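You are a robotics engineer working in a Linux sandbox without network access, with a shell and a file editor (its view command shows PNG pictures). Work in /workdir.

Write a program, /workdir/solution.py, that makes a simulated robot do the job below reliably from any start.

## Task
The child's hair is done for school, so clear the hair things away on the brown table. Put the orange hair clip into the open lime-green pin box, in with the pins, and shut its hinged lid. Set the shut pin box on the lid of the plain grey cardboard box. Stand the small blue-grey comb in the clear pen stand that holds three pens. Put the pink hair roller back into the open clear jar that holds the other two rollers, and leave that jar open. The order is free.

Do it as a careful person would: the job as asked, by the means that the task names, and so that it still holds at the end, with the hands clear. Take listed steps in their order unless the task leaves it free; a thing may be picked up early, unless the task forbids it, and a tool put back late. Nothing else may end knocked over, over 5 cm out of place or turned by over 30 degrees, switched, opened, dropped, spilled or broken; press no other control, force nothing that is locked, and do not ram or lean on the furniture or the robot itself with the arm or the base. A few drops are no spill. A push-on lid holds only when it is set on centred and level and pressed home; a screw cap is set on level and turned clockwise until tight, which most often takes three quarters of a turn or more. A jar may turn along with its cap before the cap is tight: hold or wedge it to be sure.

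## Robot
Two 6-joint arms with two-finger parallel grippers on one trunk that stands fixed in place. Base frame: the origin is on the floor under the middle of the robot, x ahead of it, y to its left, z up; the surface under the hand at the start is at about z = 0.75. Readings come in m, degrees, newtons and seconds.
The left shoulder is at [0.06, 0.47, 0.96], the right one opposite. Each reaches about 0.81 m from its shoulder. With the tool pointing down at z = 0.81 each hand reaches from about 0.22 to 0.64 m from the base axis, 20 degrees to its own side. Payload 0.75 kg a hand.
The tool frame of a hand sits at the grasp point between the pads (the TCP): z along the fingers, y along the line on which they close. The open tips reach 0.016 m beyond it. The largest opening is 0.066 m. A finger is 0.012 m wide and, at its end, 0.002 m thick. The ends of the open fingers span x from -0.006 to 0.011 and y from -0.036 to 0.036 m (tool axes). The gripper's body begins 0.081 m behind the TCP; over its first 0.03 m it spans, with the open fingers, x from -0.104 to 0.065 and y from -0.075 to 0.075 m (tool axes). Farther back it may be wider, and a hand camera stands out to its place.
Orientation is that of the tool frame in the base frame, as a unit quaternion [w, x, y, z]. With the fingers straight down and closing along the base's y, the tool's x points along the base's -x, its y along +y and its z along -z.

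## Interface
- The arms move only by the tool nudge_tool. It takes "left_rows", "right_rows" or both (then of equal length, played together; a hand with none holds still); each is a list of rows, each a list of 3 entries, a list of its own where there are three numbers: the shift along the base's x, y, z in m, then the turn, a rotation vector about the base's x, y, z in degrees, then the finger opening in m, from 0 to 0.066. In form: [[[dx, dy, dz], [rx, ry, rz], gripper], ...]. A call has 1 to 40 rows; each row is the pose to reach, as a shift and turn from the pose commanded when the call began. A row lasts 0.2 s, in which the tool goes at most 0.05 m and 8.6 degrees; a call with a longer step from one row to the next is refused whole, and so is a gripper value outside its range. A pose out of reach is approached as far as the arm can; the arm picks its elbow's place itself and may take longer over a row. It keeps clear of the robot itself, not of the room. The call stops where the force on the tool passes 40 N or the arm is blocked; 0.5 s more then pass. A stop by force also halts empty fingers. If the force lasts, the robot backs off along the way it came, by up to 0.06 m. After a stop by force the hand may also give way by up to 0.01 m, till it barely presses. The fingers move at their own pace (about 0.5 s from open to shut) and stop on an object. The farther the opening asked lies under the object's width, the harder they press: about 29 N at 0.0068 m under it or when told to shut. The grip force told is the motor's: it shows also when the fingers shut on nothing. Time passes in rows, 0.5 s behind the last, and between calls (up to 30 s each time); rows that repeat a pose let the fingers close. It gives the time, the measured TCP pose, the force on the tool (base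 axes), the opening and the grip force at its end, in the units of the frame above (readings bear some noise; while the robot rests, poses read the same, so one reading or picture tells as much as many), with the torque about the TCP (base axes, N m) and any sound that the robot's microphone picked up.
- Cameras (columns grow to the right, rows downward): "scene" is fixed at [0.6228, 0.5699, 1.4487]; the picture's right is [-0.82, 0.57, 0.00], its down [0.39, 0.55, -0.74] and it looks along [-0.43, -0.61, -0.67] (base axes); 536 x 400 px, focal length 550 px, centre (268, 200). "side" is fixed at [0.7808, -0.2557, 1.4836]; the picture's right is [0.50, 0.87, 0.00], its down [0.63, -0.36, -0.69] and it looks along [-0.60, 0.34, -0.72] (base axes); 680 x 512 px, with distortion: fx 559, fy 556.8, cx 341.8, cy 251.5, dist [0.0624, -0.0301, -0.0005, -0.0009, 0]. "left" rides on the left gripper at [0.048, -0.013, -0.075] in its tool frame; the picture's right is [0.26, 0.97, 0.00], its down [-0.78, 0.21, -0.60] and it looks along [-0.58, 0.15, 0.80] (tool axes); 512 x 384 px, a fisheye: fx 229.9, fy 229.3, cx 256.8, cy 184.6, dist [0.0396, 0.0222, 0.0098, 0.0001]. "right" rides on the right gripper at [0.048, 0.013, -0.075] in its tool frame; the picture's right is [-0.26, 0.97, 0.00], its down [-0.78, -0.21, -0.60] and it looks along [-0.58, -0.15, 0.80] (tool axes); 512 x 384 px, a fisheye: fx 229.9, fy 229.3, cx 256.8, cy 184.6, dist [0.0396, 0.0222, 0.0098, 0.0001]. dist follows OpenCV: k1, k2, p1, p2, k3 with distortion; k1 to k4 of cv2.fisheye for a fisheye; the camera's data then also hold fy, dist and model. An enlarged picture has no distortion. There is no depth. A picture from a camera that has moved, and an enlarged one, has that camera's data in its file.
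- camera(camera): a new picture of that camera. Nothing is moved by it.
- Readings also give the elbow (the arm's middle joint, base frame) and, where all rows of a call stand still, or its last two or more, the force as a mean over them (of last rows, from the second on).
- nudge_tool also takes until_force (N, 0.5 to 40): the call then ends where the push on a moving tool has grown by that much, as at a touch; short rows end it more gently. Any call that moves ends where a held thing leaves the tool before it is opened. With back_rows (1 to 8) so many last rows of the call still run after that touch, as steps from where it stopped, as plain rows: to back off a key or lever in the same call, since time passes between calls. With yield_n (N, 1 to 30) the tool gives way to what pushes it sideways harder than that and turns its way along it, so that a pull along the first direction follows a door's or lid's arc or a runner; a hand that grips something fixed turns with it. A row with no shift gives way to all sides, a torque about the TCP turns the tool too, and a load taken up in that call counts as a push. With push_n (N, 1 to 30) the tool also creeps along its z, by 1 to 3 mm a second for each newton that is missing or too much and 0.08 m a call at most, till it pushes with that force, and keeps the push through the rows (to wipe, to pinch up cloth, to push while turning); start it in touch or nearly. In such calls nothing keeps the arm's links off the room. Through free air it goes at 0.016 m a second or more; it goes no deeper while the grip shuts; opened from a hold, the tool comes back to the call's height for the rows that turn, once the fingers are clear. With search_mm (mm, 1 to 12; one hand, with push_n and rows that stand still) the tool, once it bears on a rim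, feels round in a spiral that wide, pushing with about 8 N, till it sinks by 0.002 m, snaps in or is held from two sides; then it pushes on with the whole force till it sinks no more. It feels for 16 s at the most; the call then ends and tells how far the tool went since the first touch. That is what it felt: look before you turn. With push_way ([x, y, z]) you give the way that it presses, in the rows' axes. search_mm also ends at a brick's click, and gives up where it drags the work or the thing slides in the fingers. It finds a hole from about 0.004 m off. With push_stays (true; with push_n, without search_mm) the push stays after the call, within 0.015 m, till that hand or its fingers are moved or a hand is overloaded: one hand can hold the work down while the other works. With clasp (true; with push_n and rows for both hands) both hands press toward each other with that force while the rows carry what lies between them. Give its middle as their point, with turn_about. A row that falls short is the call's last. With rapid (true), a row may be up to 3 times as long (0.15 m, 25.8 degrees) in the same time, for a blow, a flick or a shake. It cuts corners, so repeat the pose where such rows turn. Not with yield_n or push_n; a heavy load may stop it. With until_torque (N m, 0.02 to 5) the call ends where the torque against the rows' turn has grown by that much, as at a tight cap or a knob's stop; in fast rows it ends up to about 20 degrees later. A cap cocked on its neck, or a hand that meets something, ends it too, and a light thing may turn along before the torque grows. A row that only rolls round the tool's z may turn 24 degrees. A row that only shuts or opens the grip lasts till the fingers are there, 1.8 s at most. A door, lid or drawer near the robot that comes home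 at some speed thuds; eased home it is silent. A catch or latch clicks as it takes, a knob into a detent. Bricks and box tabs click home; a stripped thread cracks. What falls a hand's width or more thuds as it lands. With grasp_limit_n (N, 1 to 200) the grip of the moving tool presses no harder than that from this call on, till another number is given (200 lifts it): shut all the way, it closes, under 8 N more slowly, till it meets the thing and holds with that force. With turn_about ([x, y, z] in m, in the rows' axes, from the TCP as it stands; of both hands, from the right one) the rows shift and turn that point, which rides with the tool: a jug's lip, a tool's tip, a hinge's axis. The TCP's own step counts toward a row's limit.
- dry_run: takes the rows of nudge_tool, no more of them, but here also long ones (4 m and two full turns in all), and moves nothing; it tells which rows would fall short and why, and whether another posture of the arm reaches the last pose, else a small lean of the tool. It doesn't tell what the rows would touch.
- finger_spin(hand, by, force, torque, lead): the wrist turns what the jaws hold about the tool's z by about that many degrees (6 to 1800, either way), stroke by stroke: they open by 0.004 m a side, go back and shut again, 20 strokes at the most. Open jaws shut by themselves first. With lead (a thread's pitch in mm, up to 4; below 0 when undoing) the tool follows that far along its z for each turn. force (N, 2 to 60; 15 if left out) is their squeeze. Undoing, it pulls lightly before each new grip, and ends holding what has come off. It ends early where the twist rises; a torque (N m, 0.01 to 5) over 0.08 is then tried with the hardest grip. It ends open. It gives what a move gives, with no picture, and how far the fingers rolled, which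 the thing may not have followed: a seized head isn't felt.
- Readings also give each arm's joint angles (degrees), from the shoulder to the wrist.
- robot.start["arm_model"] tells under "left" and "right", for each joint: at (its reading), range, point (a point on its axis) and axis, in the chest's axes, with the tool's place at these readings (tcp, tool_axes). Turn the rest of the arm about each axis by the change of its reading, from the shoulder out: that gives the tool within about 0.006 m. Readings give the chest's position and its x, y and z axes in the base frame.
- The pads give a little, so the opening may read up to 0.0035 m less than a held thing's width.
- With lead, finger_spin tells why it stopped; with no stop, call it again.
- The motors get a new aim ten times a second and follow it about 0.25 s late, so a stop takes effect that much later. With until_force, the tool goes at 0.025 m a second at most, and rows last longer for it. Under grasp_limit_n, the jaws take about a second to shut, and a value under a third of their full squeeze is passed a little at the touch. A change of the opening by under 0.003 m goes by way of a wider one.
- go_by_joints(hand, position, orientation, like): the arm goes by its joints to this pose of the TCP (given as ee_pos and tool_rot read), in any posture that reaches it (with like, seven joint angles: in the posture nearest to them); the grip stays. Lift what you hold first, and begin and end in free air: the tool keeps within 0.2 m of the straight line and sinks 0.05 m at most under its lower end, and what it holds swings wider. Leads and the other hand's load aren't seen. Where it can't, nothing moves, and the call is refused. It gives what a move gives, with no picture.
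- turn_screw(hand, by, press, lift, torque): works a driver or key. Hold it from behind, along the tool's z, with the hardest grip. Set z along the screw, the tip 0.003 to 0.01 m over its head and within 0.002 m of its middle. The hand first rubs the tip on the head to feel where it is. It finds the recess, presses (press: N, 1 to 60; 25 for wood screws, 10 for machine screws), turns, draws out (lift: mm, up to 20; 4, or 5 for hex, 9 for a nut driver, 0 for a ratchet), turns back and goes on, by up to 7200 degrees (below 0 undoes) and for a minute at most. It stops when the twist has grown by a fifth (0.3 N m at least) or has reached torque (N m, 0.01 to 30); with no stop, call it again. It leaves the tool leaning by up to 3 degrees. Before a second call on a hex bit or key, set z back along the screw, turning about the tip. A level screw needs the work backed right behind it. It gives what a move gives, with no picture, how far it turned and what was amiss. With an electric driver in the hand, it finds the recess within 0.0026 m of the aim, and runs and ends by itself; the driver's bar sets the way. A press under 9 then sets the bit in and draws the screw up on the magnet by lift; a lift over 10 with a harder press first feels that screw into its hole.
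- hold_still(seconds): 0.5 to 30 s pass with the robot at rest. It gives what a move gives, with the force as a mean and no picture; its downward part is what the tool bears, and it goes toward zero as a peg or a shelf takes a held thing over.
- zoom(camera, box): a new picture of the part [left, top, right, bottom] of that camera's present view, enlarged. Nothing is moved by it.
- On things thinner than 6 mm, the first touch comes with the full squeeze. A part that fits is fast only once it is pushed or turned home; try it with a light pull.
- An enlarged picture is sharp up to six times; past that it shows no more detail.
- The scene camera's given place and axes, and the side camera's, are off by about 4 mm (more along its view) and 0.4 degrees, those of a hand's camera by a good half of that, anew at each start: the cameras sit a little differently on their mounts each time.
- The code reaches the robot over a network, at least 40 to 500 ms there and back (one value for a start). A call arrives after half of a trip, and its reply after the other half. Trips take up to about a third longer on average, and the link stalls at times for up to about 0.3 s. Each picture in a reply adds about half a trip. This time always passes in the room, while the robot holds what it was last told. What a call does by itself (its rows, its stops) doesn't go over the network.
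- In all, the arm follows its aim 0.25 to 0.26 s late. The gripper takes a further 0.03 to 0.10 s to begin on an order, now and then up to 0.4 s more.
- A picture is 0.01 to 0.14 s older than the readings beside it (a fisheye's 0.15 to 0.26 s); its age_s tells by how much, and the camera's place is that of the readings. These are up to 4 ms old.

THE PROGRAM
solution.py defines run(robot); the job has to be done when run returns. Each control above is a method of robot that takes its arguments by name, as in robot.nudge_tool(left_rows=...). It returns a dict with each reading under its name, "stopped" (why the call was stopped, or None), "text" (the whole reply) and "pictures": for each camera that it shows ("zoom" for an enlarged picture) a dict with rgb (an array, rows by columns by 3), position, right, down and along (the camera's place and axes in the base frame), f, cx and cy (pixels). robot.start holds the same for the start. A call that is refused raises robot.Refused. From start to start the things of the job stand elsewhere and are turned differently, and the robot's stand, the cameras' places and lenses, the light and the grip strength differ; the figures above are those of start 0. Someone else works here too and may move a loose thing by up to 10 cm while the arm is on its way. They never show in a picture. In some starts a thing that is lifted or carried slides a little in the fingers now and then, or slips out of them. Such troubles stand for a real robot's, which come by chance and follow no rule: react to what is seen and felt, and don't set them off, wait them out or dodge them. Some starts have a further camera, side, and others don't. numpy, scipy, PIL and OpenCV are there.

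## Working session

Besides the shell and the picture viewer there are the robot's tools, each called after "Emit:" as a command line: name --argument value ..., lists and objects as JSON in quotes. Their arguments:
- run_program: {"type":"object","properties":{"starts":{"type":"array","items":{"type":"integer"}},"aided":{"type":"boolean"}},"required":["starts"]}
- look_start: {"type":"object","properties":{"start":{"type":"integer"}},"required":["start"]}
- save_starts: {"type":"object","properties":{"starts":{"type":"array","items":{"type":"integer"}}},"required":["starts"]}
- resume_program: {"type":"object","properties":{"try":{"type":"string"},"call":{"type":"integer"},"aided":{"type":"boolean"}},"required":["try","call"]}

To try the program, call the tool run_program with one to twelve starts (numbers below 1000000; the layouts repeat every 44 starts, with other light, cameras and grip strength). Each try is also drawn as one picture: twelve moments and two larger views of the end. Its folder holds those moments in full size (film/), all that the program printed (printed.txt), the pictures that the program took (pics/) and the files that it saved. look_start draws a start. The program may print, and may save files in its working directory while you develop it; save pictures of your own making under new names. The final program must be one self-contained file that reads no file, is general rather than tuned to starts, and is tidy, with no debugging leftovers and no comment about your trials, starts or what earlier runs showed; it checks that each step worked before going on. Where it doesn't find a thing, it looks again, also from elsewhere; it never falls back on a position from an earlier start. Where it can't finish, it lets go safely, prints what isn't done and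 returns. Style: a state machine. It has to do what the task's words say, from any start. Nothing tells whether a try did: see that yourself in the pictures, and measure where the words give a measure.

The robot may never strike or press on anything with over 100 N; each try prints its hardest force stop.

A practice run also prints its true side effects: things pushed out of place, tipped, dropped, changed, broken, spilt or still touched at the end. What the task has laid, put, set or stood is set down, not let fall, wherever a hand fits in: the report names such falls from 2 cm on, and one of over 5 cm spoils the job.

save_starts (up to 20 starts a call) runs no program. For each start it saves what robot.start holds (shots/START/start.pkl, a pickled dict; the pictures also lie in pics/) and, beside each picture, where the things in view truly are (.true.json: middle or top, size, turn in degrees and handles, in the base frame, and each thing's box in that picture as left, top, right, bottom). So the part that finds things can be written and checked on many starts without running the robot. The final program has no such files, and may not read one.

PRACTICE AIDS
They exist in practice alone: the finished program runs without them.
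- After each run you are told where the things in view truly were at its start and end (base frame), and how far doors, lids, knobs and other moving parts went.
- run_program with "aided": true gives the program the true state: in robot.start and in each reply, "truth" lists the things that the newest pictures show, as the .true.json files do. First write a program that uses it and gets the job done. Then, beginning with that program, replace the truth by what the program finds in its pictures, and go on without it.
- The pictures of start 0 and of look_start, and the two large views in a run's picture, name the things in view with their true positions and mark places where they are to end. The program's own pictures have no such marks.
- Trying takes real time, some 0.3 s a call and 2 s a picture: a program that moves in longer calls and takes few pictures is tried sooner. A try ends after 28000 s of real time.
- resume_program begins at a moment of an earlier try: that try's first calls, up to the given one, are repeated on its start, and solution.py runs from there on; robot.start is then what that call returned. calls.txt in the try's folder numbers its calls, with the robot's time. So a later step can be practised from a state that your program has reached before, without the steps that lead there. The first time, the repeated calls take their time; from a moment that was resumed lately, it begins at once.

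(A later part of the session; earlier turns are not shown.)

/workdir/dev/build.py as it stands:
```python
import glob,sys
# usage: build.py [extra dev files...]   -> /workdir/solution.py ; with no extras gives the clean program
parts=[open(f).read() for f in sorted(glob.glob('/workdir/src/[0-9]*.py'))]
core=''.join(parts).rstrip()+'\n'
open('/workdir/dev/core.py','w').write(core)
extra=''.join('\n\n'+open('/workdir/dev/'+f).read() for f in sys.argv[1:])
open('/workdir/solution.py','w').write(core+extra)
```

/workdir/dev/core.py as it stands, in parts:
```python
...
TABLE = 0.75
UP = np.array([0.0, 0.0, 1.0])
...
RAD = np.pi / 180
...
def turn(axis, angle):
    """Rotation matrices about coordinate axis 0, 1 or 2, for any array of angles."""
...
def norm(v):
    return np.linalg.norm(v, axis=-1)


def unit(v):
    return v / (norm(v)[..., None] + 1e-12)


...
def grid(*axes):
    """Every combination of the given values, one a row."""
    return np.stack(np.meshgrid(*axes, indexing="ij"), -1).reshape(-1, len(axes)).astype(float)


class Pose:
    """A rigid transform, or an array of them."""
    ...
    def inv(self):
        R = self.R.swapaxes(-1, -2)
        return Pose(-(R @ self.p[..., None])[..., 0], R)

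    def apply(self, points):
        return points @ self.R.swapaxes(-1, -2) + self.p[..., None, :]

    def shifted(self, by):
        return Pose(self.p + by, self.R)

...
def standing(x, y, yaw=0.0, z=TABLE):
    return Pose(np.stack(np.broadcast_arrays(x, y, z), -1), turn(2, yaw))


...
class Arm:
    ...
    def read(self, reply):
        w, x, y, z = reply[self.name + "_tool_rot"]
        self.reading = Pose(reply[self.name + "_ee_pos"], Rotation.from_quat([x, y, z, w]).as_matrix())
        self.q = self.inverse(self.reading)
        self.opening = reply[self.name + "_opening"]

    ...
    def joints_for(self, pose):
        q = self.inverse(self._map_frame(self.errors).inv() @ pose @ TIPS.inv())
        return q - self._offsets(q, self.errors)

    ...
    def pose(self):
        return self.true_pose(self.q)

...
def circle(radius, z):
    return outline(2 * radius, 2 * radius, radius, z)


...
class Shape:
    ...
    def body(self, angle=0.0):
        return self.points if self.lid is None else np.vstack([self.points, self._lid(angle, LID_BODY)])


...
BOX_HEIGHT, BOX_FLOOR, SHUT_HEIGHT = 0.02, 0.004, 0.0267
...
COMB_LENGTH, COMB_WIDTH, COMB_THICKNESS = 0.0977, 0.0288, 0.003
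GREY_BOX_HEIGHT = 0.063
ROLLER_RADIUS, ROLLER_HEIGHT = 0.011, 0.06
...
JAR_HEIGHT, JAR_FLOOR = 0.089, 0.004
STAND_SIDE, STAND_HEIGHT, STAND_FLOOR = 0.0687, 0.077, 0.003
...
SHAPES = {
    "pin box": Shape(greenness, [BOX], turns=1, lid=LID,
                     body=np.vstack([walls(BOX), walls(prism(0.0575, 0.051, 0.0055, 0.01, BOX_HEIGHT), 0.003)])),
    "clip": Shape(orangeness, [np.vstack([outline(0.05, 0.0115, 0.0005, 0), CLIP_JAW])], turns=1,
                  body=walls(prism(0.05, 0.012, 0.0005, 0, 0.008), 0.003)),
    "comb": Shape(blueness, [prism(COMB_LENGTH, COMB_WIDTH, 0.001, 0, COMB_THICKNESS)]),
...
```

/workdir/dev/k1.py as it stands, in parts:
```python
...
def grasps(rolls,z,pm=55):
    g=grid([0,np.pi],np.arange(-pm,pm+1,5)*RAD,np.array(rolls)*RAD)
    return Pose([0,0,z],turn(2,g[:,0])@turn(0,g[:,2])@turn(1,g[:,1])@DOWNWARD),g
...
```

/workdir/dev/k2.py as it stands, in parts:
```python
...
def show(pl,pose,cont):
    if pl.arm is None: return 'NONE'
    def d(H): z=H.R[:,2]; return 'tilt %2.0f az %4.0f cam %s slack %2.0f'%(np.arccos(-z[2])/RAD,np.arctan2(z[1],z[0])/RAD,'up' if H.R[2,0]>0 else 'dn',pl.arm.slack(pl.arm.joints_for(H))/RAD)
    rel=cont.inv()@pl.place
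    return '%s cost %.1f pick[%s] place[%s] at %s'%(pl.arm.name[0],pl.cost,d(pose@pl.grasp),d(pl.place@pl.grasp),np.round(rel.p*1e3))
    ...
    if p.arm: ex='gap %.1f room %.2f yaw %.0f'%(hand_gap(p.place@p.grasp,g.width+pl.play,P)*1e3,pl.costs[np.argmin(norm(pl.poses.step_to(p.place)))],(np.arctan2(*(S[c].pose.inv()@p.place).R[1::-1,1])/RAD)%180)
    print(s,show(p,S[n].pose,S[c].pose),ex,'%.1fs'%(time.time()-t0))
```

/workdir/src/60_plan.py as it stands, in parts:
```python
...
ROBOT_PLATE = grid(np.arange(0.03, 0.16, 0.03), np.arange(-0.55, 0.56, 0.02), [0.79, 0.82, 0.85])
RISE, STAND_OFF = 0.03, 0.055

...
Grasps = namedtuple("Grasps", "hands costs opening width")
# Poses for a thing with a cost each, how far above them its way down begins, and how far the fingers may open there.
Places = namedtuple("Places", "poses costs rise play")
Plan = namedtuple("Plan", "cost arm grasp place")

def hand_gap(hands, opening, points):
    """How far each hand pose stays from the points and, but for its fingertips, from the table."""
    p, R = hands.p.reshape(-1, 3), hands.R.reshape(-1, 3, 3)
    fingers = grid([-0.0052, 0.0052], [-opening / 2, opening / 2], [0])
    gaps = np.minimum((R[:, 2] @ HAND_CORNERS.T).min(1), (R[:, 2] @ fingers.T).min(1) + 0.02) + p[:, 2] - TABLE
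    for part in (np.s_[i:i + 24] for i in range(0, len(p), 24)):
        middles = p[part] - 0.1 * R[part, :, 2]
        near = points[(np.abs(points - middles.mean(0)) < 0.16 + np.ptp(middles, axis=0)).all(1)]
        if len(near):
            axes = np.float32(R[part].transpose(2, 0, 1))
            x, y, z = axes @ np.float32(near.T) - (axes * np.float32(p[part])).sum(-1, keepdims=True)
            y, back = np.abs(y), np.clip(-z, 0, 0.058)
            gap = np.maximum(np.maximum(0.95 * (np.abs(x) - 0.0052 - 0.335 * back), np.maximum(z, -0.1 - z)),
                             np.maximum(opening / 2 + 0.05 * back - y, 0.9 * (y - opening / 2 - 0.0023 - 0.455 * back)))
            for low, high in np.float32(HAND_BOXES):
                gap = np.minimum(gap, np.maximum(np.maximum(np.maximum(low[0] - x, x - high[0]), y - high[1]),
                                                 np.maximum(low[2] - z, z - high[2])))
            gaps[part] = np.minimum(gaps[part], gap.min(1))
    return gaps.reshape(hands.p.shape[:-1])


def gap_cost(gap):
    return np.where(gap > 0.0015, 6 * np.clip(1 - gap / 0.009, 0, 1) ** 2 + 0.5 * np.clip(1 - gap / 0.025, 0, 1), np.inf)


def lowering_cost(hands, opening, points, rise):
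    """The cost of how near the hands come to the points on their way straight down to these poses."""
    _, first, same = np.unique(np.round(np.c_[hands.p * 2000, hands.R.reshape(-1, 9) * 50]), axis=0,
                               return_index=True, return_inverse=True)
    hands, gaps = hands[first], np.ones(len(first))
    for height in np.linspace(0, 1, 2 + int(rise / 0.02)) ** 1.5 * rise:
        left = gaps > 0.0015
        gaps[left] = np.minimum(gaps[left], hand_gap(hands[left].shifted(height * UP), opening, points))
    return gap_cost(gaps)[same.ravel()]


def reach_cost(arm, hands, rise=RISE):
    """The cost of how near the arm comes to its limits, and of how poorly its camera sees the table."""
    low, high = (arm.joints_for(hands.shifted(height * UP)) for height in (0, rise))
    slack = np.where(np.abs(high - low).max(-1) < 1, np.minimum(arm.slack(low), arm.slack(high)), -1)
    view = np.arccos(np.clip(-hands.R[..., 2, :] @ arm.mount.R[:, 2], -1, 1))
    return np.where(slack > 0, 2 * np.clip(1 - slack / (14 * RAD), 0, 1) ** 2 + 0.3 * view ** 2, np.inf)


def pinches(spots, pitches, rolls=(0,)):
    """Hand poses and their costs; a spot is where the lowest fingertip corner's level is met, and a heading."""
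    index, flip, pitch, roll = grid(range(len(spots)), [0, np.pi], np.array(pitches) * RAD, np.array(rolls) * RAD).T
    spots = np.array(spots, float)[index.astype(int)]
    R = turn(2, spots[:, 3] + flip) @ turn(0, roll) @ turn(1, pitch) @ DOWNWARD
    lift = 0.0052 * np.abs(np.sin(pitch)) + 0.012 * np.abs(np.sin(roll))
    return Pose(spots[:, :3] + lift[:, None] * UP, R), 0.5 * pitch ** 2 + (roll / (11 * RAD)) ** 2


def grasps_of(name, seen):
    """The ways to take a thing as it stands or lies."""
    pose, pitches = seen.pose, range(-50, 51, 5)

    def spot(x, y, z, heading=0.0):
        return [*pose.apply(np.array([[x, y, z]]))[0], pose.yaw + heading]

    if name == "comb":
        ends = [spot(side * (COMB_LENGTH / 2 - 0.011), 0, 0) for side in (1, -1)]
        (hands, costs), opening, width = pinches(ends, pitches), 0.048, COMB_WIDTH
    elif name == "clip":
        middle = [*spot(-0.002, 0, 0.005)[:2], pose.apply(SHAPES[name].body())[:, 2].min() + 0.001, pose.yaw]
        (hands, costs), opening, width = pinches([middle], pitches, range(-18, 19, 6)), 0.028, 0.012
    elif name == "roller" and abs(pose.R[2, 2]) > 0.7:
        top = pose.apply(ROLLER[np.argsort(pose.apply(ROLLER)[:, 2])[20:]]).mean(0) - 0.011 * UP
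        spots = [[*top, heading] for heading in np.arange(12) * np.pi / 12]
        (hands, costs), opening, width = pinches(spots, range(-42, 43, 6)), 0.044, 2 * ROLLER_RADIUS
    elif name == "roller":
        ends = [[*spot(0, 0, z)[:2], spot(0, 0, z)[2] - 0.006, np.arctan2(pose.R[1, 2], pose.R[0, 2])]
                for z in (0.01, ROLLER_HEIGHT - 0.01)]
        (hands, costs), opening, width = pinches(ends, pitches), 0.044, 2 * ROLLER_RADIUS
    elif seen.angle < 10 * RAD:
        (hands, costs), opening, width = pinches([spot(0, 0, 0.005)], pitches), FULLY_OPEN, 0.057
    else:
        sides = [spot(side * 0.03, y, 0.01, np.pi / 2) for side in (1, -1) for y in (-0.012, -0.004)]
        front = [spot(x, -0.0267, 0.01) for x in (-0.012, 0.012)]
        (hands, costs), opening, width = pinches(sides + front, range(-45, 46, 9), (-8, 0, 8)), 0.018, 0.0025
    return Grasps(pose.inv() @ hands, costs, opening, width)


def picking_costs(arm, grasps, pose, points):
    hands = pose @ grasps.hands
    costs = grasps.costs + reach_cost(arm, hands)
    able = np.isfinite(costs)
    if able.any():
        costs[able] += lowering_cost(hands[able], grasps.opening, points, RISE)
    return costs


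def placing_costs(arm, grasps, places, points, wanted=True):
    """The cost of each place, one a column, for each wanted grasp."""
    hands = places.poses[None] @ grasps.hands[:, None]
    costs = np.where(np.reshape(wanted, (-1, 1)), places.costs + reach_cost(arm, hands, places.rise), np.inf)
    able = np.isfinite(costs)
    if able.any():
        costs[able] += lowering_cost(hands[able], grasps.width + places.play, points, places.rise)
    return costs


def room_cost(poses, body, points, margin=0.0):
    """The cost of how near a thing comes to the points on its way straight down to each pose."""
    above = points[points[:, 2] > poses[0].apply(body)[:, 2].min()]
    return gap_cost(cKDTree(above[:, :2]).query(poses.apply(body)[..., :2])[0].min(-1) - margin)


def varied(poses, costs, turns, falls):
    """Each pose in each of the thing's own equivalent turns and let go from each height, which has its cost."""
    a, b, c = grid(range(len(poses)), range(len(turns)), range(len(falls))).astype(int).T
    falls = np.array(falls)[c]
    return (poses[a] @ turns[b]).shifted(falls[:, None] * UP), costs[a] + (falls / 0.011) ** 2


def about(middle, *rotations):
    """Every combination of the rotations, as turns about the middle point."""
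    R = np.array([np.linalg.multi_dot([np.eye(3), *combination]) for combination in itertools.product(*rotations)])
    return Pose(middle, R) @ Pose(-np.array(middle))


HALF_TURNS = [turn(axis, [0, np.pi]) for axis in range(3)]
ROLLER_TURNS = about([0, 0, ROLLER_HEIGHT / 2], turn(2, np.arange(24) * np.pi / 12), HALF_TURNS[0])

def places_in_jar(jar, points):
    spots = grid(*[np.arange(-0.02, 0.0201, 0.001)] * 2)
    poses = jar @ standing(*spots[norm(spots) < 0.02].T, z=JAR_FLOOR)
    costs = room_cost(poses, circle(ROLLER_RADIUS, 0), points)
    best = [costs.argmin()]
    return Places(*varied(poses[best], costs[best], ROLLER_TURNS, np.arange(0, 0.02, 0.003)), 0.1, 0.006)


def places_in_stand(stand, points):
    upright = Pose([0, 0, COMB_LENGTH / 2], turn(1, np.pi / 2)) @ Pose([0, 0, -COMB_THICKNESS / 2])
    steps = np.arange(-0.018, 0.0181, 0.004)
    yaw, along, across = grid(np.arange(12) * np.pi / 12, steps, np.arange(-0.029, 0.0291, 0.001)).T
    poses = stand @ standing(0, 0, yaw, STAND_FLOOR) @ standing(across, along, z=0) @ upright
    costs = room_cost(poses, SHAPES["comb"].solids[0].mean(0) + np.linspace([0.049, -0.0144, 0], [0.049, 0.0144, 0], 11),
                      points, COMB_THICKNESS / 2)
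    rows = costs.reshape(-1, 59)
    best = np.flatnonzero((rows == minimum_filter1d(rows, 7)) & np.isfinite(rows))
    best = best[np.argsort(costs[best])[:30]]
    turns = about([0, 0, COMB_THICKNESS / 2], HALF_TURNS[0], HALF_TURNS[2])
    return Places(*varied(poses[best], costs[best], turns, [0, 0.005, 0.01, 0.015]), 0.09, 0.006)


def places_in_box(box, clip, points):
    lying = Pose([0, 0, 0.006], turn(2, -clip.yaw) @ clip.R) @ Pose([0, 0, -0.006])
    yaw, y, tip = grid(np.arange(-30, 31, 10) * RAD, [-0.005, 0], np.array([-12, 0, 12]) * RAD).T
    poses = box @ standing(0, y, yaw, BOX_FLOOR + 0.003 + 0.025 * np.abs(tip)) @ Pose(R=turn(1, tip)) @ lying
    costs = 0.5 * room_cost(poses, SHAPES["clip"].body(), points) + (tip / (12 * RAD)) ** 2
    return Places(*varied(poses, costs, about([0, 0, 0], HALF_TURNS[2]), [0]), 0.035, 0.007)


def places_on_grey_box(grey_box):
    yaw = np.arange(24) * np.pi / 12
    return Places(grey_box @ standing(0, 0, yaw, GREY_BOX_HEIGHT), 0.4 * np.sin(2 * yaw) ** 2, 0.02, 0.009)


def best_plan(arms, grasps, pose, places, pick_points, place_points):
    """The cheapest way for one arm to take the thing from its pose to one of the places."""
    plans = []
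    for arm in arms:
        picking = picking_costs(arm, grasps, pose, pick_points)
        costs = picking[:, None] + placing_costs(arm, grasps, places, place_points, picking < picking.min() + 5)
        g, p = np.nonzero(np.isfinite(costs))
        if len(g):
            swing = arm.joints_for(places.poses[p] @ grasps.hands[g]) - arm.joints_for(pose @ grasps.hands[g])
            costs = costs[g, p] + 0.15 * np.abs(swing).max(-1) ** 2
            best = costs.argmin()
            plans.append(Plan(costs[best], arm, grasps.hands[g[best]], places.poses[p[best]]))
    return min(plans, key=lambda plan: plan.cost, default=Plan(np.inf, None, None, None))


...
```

```bash
cd /workdir; python3 - <<'E'
import re
s=open('src/60_plan.py').read()
def sub(a,b):
    global s
    assert s.count(a)==1,a
    s=s.replace(a,b)
sub('''# Poses for a thing with a cost each, how far above them its way down begins, and how far the fingers may open there.
Places = namedtuple("Places", "poses costs rise play")
Plan = namedtuple("Plan", "cost arm grasp place")''','''# Poses for a thing, each with a cost and the shift to where its way in begins, and how far the fingers may open there.
Places = namedtuple("Places", "poses costs rises play")
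Plan = namedtuple("Plan", "cost arm grasp place rise")
NO_PLAN = Plan(np.inf, None, None, None, None)''')
sub('RISE, STAND_OFF = 0.03, 0.055','RISE, STAND_OFF = 0.03 * UP, 0.055')
sub('''            y, back = np.abs(y), np.clip(-z, 0, 0.058)
            gap = np.maximum(np.maximum(0.95 * (np.abs(x) - 0.0052 - 0.335 * back), np.maximum(z, -0.1 - z)),
                             np.maximum(opening / 2 + 0.05 * back - y, 0.9 * (y - opening / 2 - 0.0023 - 0.455 * back)))
''','''            y, back = np.abs(y), np.clip(-z, 0, 0.058)
            out = y - opening / 2
            beside = 0.95 * (np.abs(x) - 0.0052 - 0.335 * back + 0.2 * np.maximum(out, 0))
            across = np.maximum(0.05 * back - out, 0.9 * (out - 0.0023 - 0.455 * back))
            gap = np.maximum(np.maximum(beside, across), np.maximum(z, -0.1 - z))
''')
a=s.index('def gap_cost'); b=s.index('def pinches')
s=s[:a]+'''def gap_cost(gap):
    return np.where(gap > 0, 6 * np.clip(1 - gap / 0.009, 0, 1) ** 2 + 0.5 * np.clip(1 - gap / 0.025, 0, 1), np.inf)


def lowering_cost(hands, rises, opening, points):
    """The cost of how near the hands come to the points on their way in to these poses."""
    rises = np.broadcast_to(rises, hands.p.shape)
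    _, first, same = np.unique(np.round(np.c_[hands.p * 2000, hands.R.reshape(-1, 9) * 50, rises * 200]), axis=0,
                               return_index=True, return_inverse=True)
    hands, rises, gaps = hands[first], rises[first], np.ones(len(first))
    for share in np.linspace(0, 1, 2 + int(norm(rises).max() / 0.02)) ** 1.5:
        left = gaps > 0
        gaps[left] = np.minimum(gaps[left], hand_gap(hands[left].shifted(share * rises[left]), opening, points))
    return gap_cost(gaps)[same.ravel()]


def reach_cost(arm, hands, rises=RISE):
    """The cost of how near the arm comes to its limits, and of how poorly its camera sees the table."""
    low, high = arm.joints_for(hands), arm.joints_for(hands.shifted(rises))
    slack = np.where(np.abs(high - low).max(-1) < 1, np.minimum(arm.slack(low), arm.slack(high)), -1)
    view = np.arccos(np.clip(-hands.R[..., 2, :] @ arm.mount.R[:, 2], -1, 1))
    return np.where(slack > 0, 2 * np.clip(1 - slack / (14 * RAD), 0, 1) ** 2 + 0.3 * view ** 4, np.inf)


'''+s[b:]
sub("mean(0) - 0.011 * UP","mean(0) - 0.01 * UP")
sub("lowering_cost(hands[able], grasps.opening, points, RISE)","lowering_cost(hands[able], RISE, grasps.opening, points)")
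sub("reach_cost(arm, hands, places.rise)","reach_cost(arm, hands, places.rises)")
sub("lowering_cost(hands[able], grasps.width + places.play, points, places.rise)","lowering_cost(hands[able], places.rises[able.nonzero()[1]], grasps.width + places.play, points)")
a=s.index('def room_cost'); b=s.index('def about')
s=s[:a]+'''def room(poses, body, points, way=UP):
    """How far a thing stays from the points on its way in to each pose, all of them at one height."""
    above = points[points[:, 2] > poses[0].apply(body)[:, 2].min()]
    flat = np.eye(3) - np.outer(way, way)
    return cKDTree(above @ flat).query(poses.apply(body) @ flat)[0].min(-1)


def places(poses, costs, rises, play, turns=Pose()[None]):
    """Each of the poses in each of the thing's own equivalent turns."""
    a, b = grid(np.flatnonzero(np.isfinite(costs)), range(len(turns))).astype(int).T
    return Places(poses[a] @ turns[b], costs[a], np.broadcast_to(rises, poses.p.shape)[a], play)


'''+s[b:]
a=s.index('def places_in_jar'); b=s.index('def best_plan')
s=s[:a]+'''def places_in_jar(jar, points):
    """Beside the other rollers: in where there is most room, then a little towards the middle for the fingers."""
    spots = grid(*[np.arange(-0.02, 0.0201, 0.001)] * 2)
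    spots = spots[norm(spots) < 0.02]
    gaps = room(jar @ standing(*spots.T, z=JAR_FLOOR), circle(ROLLER_RADIUS, 0), points)
    entry = spots[gaps.argmax()]
    inwards, fall = grid([0, 0.002, 0.004], np.arange(0.002, 0.018, 0.003)).T
    poses = jar @ standing(*(entry - inwards[:, None] * unit(entry)).T, z=JAR_FLOOR + fall)
    rises = (jar @ standing(*(entry + inwards[:, None] * unit(entry)).T, z=JAR_HEIGHT + 0.02)).p - poses.p
    return places(poses, (fall / 0.014) ** 2 + (inwards / 0.005) ** 2, rises, 0.004, ROLLER_TURNS)


def places_in_stand(stand, points):
    """Upright or leaning a little; room counts most at the rim, since lower down the pens and walls guide it."""
    points = points[norm(points - stand.p - 0.07 * UP) < 0.1]
    edge = np.linspace([COMB_LENGTH / 2, -COMB_WIDTH / 2, 0], [COMB_LENGTH / 2, COMB_WIDTH / 2, 0], 11)
    middle = COMB_THICKNESS / 2 * UP
    spots = grid(np.arange(-0.029, 0.0291, 0.001), np.arange(-0.018, 0.0181, 0.003))
    found = []
    for yaw, lean, height in grid(np.arange(24) * np.pi / 12, [0, 10 * RAD], [0.002, 0.011, 0.019]):
        tilted = Pose(R=turn(1, lean + np.pi / 2)) @ Pose(-edge[5] - middle)
        poses = stand @ standing(0, 0, yaw, STAND_FLOOR + height) @ standing(*spots.T, z=0) @ tilted
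        way = -poses.R[0, :, 0]
        deep, high = (room(poses, edge + middle, points[points[:, 2] > TABLE + level], way) - COMB_THICKNESS / 2
                      for level in (0, 0.055))
        costs = gap_cost(np.minimum(high, deep + 0.005)) + 0.1 * gap_cost(deep) + (height / 0.019) ** 2
        found.append((costs.min(), poses.p[costs.argmin()], poses.R[0], way * (STAND_HEIGHT + 0.015 - height)))
    costs, p, R, rises = map(np.array, zip(*found))
    costs[costs > costs.min() + 5] = np.inf
    return places(Pose(p, R), costs, rises, 0.008, about(middle, HALF_TURNS[0], HALF_TURNS[2]))


def places_in_box(box, clip, points):
    lying = Pose([0, 0, 0.006], turn(2, -clip.yaw) @ clip.R) @ Pose([0, 0, -0.006])
    yaw, y, tip = grid(np.arange(-30, 31, 10) * RAD, [-0.005, 0], np.array([-12, 0, 12]) * RAD).T
    poses = box @ standing(0, y, yaw, BOX_FLOOR + 0.003 + 0.025 * np.abs(tip)) @ Pose(R=turn(1, tip)) @ lying
    costs = 0.5 * gap_cost(room(poses, SHAPES["clip"].body(), points) - 0.001) + (tip / (12 * RAD)) ** 2
    return places(poses, costs, RISE, 0.007, about([0, 0, 0], HALF_TURNS[2]))


def places_on_grey_box(grey_box):
    yaw = np.arange(24) * np.pi / 12
    return places(grey_box @ standing(0, 0, yaw, GREY_BOX_HEIGHT), 0.4 * np.sin(2 * yaw) ** 2, 0.02 * UP, 0.009)


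'''+s[b:]
sub("grasps.hands[g[best]], places.poses[p[best]]))","grasps.hands[g[best]], places.poses[p[best]], places.rises[p[best]]))")
sub("default=Plan(np.inf, None, None, None)","default=NO_PLAN")
s=s.replace('def places(poses','def varied(poses').replace('return places(','return varied(')
open('src/60_plan.py','w').write(s)
E
python3 dev/build.py; cd dev; python3 - <<'E'
s=open('k2.py').read()
s=s.replace("rel=cont.inv()@pl.place","rel=cont.inv()@pl.place@Pose([COMB_LENGTH/2,0,0.0015] if sys.argv[1]=='comb' and pl.place.R[2,0]<0 else [-COMB_LENGTH/2,0,0.0015] if sys.argv[1]=='comb' else [0,0,0])")
s=s.replace("'%.1fs'%","'rise',p.arm and np.round(p.rise@S[c].pose.R*1e3),'%.1fs'%")
open('k2.py','w').write(s)
E
python3 k2.py comb 'range(0,12)'; python3 k2.py roller 'range(0,12)';  python3 k2.py clip 'range(0,12)'
```

```text
0 l cost 3.2 pick[tilt  5 az  180 cam dn slack 29] place[tilt 75 az    0 cam up slack 19] at [-29.  -9.  22.] gap 16.1 room 1.88 yaw 90 rise [13.  0. 72.] 1.2s
1 l cost 2.7 pick[tilt  5 az -135 cam dn slack 23] place[tilt 75 az   45 cam up slack 13] at [-29.  -9.  22.] gap 16.1 room 1.88 yaw 90 rise [13.  0. 72.] 1.3s
2 l cost 3.2 pick[tilt 10 az    0 cam dn slack 10] place[tilt 70 az    0 cam up slack 17] at [-29.  -9.  22.] gap 17.8 room 1.88 yaw 90 rise [13.  0. 72.] 1.2s
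3 l cost 2.7 pick[tilt  5 az -135 cam dn slack 32] place[tilt 75 az   45 cam up slack 23] at [-29.  -9.  22.] gap 16.1 room 1.88 yaw 90 rise [13.  0. 72.] 1.3s
4 l cost 2.7 pick[tilt  5 az -135 cam dn slack 23] place[tilt 75 az   45 cam up slack 13] at [-29.  -9.  22.] gap 16.1 room 1.88 yaw 90 rise [13.  0. 72.] 1.3s
5 l cost 3.0 pick[tilt  5 az    0 cam dn slack 24] place[tilt 75 az    0 cam up slack 34] at [-29.  -9.  22.] gap 16.1 room 1.88 yaw 90 rise [13.  0. 72.] 1.2s
6 l cost 2.7 pick[tilt  5 az -135 cam dn slack 32] place[tilt 75 az   45 cam up slack 23] at [-29.  -9.  22.] gap 16.1 room 1.88 yaw 90 rise [13.  0. 72.] 1.3s
7 l cost 2.7 pick[tilt  5 az -135 cam dn slack 30] place[tilt 75 az   45 cam up slack 20] at [-29.  -9.  22.] gap 16.1 room 1.88 yaw 90 rise [13.  0. 72.] 1.3s
8 l cost 3.0 pick[tilt  5 az  180 cam dn slack 32] place[tilt 75 az    0 cam up slack 32] at [-29.  -9.  22.] gap 16.1 room 1.88 yaw 90 rise [13.  0. 72.] 1.2s
9 l cost 3.2 pick[tilt 10 az    0 cam dn slack 10] place[tilt 70 az    0 cam up slack 17] at [-29.  -9.  22.] gap 17.8 room 1.88 yaw 90 rise [13.  0. 72.] 1.2s
10 l cost 3.2 pick[tilt 10 az    0 cam dn slack 10] place[tilt 70 az    0 cam up slack 17] at [-29.  -9.  22.] gap 17.8 room 1.88 yaw 90 rise [13.  0. 72.] 1.3s
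11 l cost 2.7 pick[tilt  5 az -135 cam dn slack 23] place[tilt 75 az   45 cam up slack 13] at [-29.  -9.  22.] gap 16.1 room 1.88 yaw 90 rise [13.  0. 72.] 1.4s
0 l cost 5.4 pick[tilt 24 az -150 cam up slack 17] place[tilt 24 az -117 cam up slack 32] at [ -6. -11.  21.] gap 2.7 room 1.63 yaw 30 rise [-2. -4. 88.] 1.5s
1 NONE  rise None 1.0s
2 l cost 5.9 pick[tilt 18 az  -75 cam up slack 17] place[tilt 18 az -113 cam up slack 31] at [-5. -9. 21.] gap 2.8 room 2.11 yaw 150 rise [-4. -7. 88.] 1.3s
3 l cost 6.1 pick[tilt 24 az  -75 cam up slack  6] place[tilt 24 az  -75 cam up slack 30] at [ -6. -11.  21.] gap 2.7 room 1.63 yaw 90 rise [-2. -4. 88.] 1.2s
4 NONE  rise None 1.1s
5 l cost 9.1 pick[tilt 30 az  -30 cam dn slack  7] place[tilt 30 az -114 cam dn slack 20] at [ -6. -11.  21.] gap 1.6 room 1.63 yaw 135 rise [-2. -4. 88.] 1.2s
6 l cost 11.0 pick[tilt 36 az  -45 cam dn slack  1] place[tilt 36 az  -72 cam dn slack 18] at [ -7. -13.  21.] gap 0.8 room 1.47 yaw 60 rise [ 0.  0. 88.] 1.1s
7 NONE  rise None 1.2s
8 l cost 5.2 pick[tilt 24 az -105 cam up slack 22] place[tilt 24 az -122 cam up slack 17] at [ -6. -11.  21.] gap 3.0 room 1.63 yaw 90 rise [-2. -4. 88.] 1.5s
9 l cost 5.2 pick[tilt 18 az -135 cam up slack 17] place[tilt 18 az -119 cam up slack 30] at [-5. -9. 21.] gap 3.4 room 2.11 yaw 120 rise [-4. -7. 88.] 1.4s
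10 l cost 5.5 pick[tilt 24 az -120 cam up slack 24] place[tilt 24 az -123 cam up slack 28] at [ -6. -11.  21.] gap 2.6 room 1.63 yaw 45 rise [-2. -4. 88.] 1.5s
11 l cost 7.5 pick[tilt 30 az  -60 cam dn slack  6] place[tilt 30 az  -77 cam dn slack 26] at [ -7. -13.  21.] gap 2.2 room 1.47 yaw 30 rise [ 0.  0. 88.] 1.1s
0 r cost 4.1 pick[tilt 30 az  -64 cam up slack 16] place[tilt 18 az  -73 cam up slack 18] at [ 0.  0. 12.] gap 6.0 room 2.43 yaw 60 rise [ 0.  0. 30.] 0.5s
1 NONE  rise None 0.1s
2 r cost 4.4 pick[tilt 30 az  107 cam up slack 25] place[tilt 18 az  128 cam up slack 10] at [ 0.  0. 12.] gap 6.0 room 2.62 yaw 120 rise [ 0.  0. 30.] 0.4s
3 r cost 6.6 pick[tilt 26 az  103 cam up slack 19] place[tilt 37 az   46 cam up slack  8] at [ 0.  0. 12.] gap 4.6 room 3.19 yaw 90 rise [ 0.  0. 30.] 0.1s
4 r cost 5.1 pick[tilt 21 az   57 cam dn slack 19] place[tilt 21 az   13 cam dn slack 15] at [0. 0. 7.] gap 4.2 room 1.39 yaw 60 rise [ 0.  0. 30.] 0.2s
5 r cost 4.2 pick[tilt 30 az  -91 cam up slack 33] place[tilt 18 az -132 cam up slack 11] at [ 0.  0. 12.] gap 6.0 room 2.43 yaw 60 rise [ 0.  0. 30.] 0.6s
6 NONE  rise None 0.1s
7 r cost 7.3 pick[tilt 31 az   47 cam dn slack 12] place[tilt 19 az   28 cam dn slack  5] at [-0. -5. 12.] gap 5.1 room 2.80 yaw 60 rise [ 0.  0. 30.] 0.2s
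8 r cost 5.0 pick[tilt  0 az    0 cam dn slack 25] place[tilt 12 az -101 cam dn slack 18] at [ 0.  0. 12.] gap 5.2 room 2.71 yaw 120 rise [ 0.  0. 30.] 0.3s
9 r cost 4.3 pick[tilt 26 az  132 cam up slack 31] place[tilt 26 az   68 cam up slack 19] at [0. 0. 7.] gap 4.8 room 1.24 yaw 120 rise [ 0.  0. 30.] 0.3s
10 r cost 5.9 pick[tilt 20 az  117 cam up slack 22] place[tilt 32 az   95 cam up slack  7] at [ 0.  0. 12.] gap 5.6 room 3.44 yaw 100 rise [ 0.  0. 30.] 0.4s
11 r cost 4.8 pick[tilt 26 az   27 cam up slack  9] place[tilt 26 az   -1 cam up slack  7] at [0. 0. 7.] gap 4.9 room 1.39 yaw 60 rise [ 0.  0. 30.] 0.2s
```

```bash
cd /workdir/dev; cat t7.py t9.py t10.py t11.py t12.py util.py | cut -c1-260
```

```text
from lg import *
import time
for s in SETS:
    T,V=dataset(s); W=[v for v in V if v.info['name']=='survey']+[V[1]]
    out=[]
    for n,sh in SHAPES.items():
        if NAMES[n] not in T: continue
        t0=time.time(); C=candidates(W,sh,5); P=true_pose(T,n); d=[norm(c.pose.p-P.p) for c in C]; k=int(np.argmin(d))
        other=max([c.quality for c,e in zip(C,d) if e>0.04]+[0])
        out.append('%s #%d %.0fmm %.0f° %.2f/%.2f'%(n,k,d[k]*1e3,(wrap((C[k].pose.yaw-P.yaw)*max(sh.turns,2))/max(sh.turns,2)/RAD if sh.turns else 0),C[k].quality,other))
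    print(s,' | '.join(out),'%.1fs'%(time.time()-t0))
from t8 import *
import time
ims=[];lab=[]
names=sys.argv[1].split(',')
for n in names:
  for s in SETS:
    T,V=dataset(s); W=[v for v in V if v.info['name']=='survey']+[V[1]]; sh=SHAPES[n]
    if NAMES[n] not in T: continue
    P=true_pose(T,n); t0=time.time()
    C=[c for c in candidates(W,sh,8) if norm(c.pose.p-P.p)<0.02][:1]
    F=[fit(W,sh,c.pose@standing(0,0,k*np.pi/2,0),on_table(0.005,6*RAD),101*RAD,8*RAD) for c in C for k in range(4 if n=='pin box' else 1)]
    f=max(F,key=lambda f:f.quality); txt='%s %d coarse q %s'%(n,s,np.array([f.quality for f in F]))+' vs truth %s %.1f°'%((f.pose.p-P.p)[:2]*1e3,wrap(2*(f.pose.yaw-P.yaw))/2/RAD)
    for v in [v for v in V if v.info['name'].startswith(NAMES[n])]:
        g=fit([v],sh,f.pose,on_table(0.003,3*RAD),f.angle,3*RAD); txt+=' | q %.2f d %s %.1f° lid %.0f'%(g.quality,(g.pose.p-f.pose.p)[:2]*1e3,wrap(g.pose.yaw-f.pose.yaw)/RAD,g.angle/RAD)
        ims.append(draw(v,sh,g,{'clip':0.07,'roller':0.05}.get(n,0.13),300)); lab.append(s)
    print(txt,'%.1fs'%(time.time()-t0))
sheet(ims,6,'../v/a.png',lab)
from lg import *
import time
ims=[];lab=[]
for s in (0,3,9,27):
    T,V=dataset(s); W=[v for v in V if v.info['name']=='survey']+[V[1]]; t0=time.time()
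    xs,ys,zs=np.arange(0.18,0.8,0.004),np.arange(-0.4,0.52,0.004),TABLE+np.arange(0.002,0.14,0.005)
    P=grid(xs,ys,zs).reshape(len(xs),-1,3); free=0
    for v in W: free=free+(v.sample(cv2.erode(v.bare().astype(np.uint8),np.ones((2,2)))*255,P)>250)
    occ=(free==0).reshape(len(xs),len(ys),len(zs)); H=np.cumprod(occ,2).sum(2)*0.005
    im=cv2.applyColorMap(np.uint8(H/0.14*255),cv2.COLORMAP_TURBO)[::-1,::-1,::-1]; ims.append(cv2.resize(im,None,fx=2,fy=2,interpolation=0)); lab.append(s); print(time.time()-t0)
    S=true_pose(T,'stand'); S=fit(W,SHAPES['stand'],S,on_table(0.008,2*RAD)).pose@standing(0,0,np.pi/2,0)
    for WW in (W,W+[v for v in V if v.info['name']=='pen stand']):
        g=np.arange(-0.077,0.077,0.002); zs=np.arange(0.08,0.135,0.002); P=S.apply(grid(g,g,zs)).reshape(len(g),-1,3); free=0
        for v in WW: free=free+(v.sample(v.bare().astype(np.uint8)*255,P)>250)
        occ=(free==0).reshape(len(g),len(g),len(zs)); H=(occ*zs).max(2)
        im=cv2.applyColorMap(np.uint8(np.clip(H-0.07,0,1)/0.07*255),cv2.COLORMAP_TURBO)[::-1,::-1,::-1]; im=cv2.resize(im,None,fx=4,fy=4,interpolation=0).copy()
        cv2.rectangle(im,(152-68,152-68),(152+68,152+68),(255,255,255)); ims.append(im); lab.append(len(WW))
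sheet(ims,3,'../v/a.png',lab)
from lg import *
import time,core
ims=[];lab=[]; sc=[]
core.print=lambda *a:sc.append(a[1])
for s in SETS:
    T,V=dataset(s); W=[v for v in V if v.info['name']=='survey']+[V[1]]; C=[v for v in V if v.info['name']=='pen stand']; t0=time.time()
    S=true_pose(T,'stand'); S=fit(W+C,SHAPES['stand'],S,on_table(0.008,2*RAD)).pose@standing(0,0,np.pi/2,0)
    for WW in (W,W+C):
        sc.clear(); pens=find_pens(WW,S); print(s,len(WW),np.round(np.array(pens)[:,:,:2].ravel()*1e3),np.array(sc),'%.1f'%(time.time()-t0))
    for v in C+W[2:3]:
        w=crop(v,S.p+[0,0,0.07],0.16,300)
        for a,b in pens: dots(w,S.apply(np.linspace(a,b,30)),(0,255,255))
        ims.append(w.rgb); lab.append(s)
sheet(ims,6,'../v/a.png',lab)
from lg import *
for s in SETS:
    T,V=dataset(s); W=[v for v in V if v.info['name']=='survey']+[V[1]]; C=[v for v in V if v.info['name']=='pen stand']
    S=true_pose(T,'stand'); S=fit(W+C,SHAPES['stand'],S,on_table(0.008,2*RAD)).pose@standing(0,0,np.pi/2,0)
    a,b=np.array([0.008,-0.025,0.003]),np.array([0.011,0.052,0.111]); o=np.array([[-0.027,-0.008,0.003],[0.016,0.021,0.123]])
    out=[]
    for v in W[2:]+C:
        r=[]
        for P in (np.linspace(a,b,20)[16:19],np.linspace(a,b,20)[9:14],np.linspace(*o,20)[10:13],grid([0.02,0.025],[-0.02,-0.01],[0.07])):
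            P=S.apply(P)[None]; r+=[int(100*np.median(v.sample(c,P))) for c in v.tones()[1:]]
        out.append(r)
    print(s,*out[2:])
import pickle, json, glob, os, numpy as np, cv2
def load(s):
    return pickle.load(open(f'/workdir/shots/{s}/start.pkl','rb'))
def truth(s):
    th={}
    for f in sorted(glob.glob(f'/workdir/shots/{s}/pics/*.true.json')):
        for t in json.load(open(f))['things']:
            k=(t['name'],tuple(t['centre']))
            th.setdefault(k,t)
    return list(th.values())
def sheet(ims,cols,name,labels=None):
    h=max(i.shape[0] for i in ims); w=max(i.shape[1] for i in ims)
    rows=(len(ims)+cols-1)//cols
    S=np.zeros((rows*h,cols*w,3),np.uint8)
    for k,i in enumerate(ims):
        y,x=(k//cols)*h,(k%cols)*w
        S[y:y+i.shape[0],x:x+i.shape[1]]=i
        if labels: cv2.putText(S,str(labels[k]),(x+4,y+16),cv2.FONT_HERSHEY_SIMPLEX,0.55,(255,255,0),2)
    cv2.imwrite(name,S[...,::-1])
```

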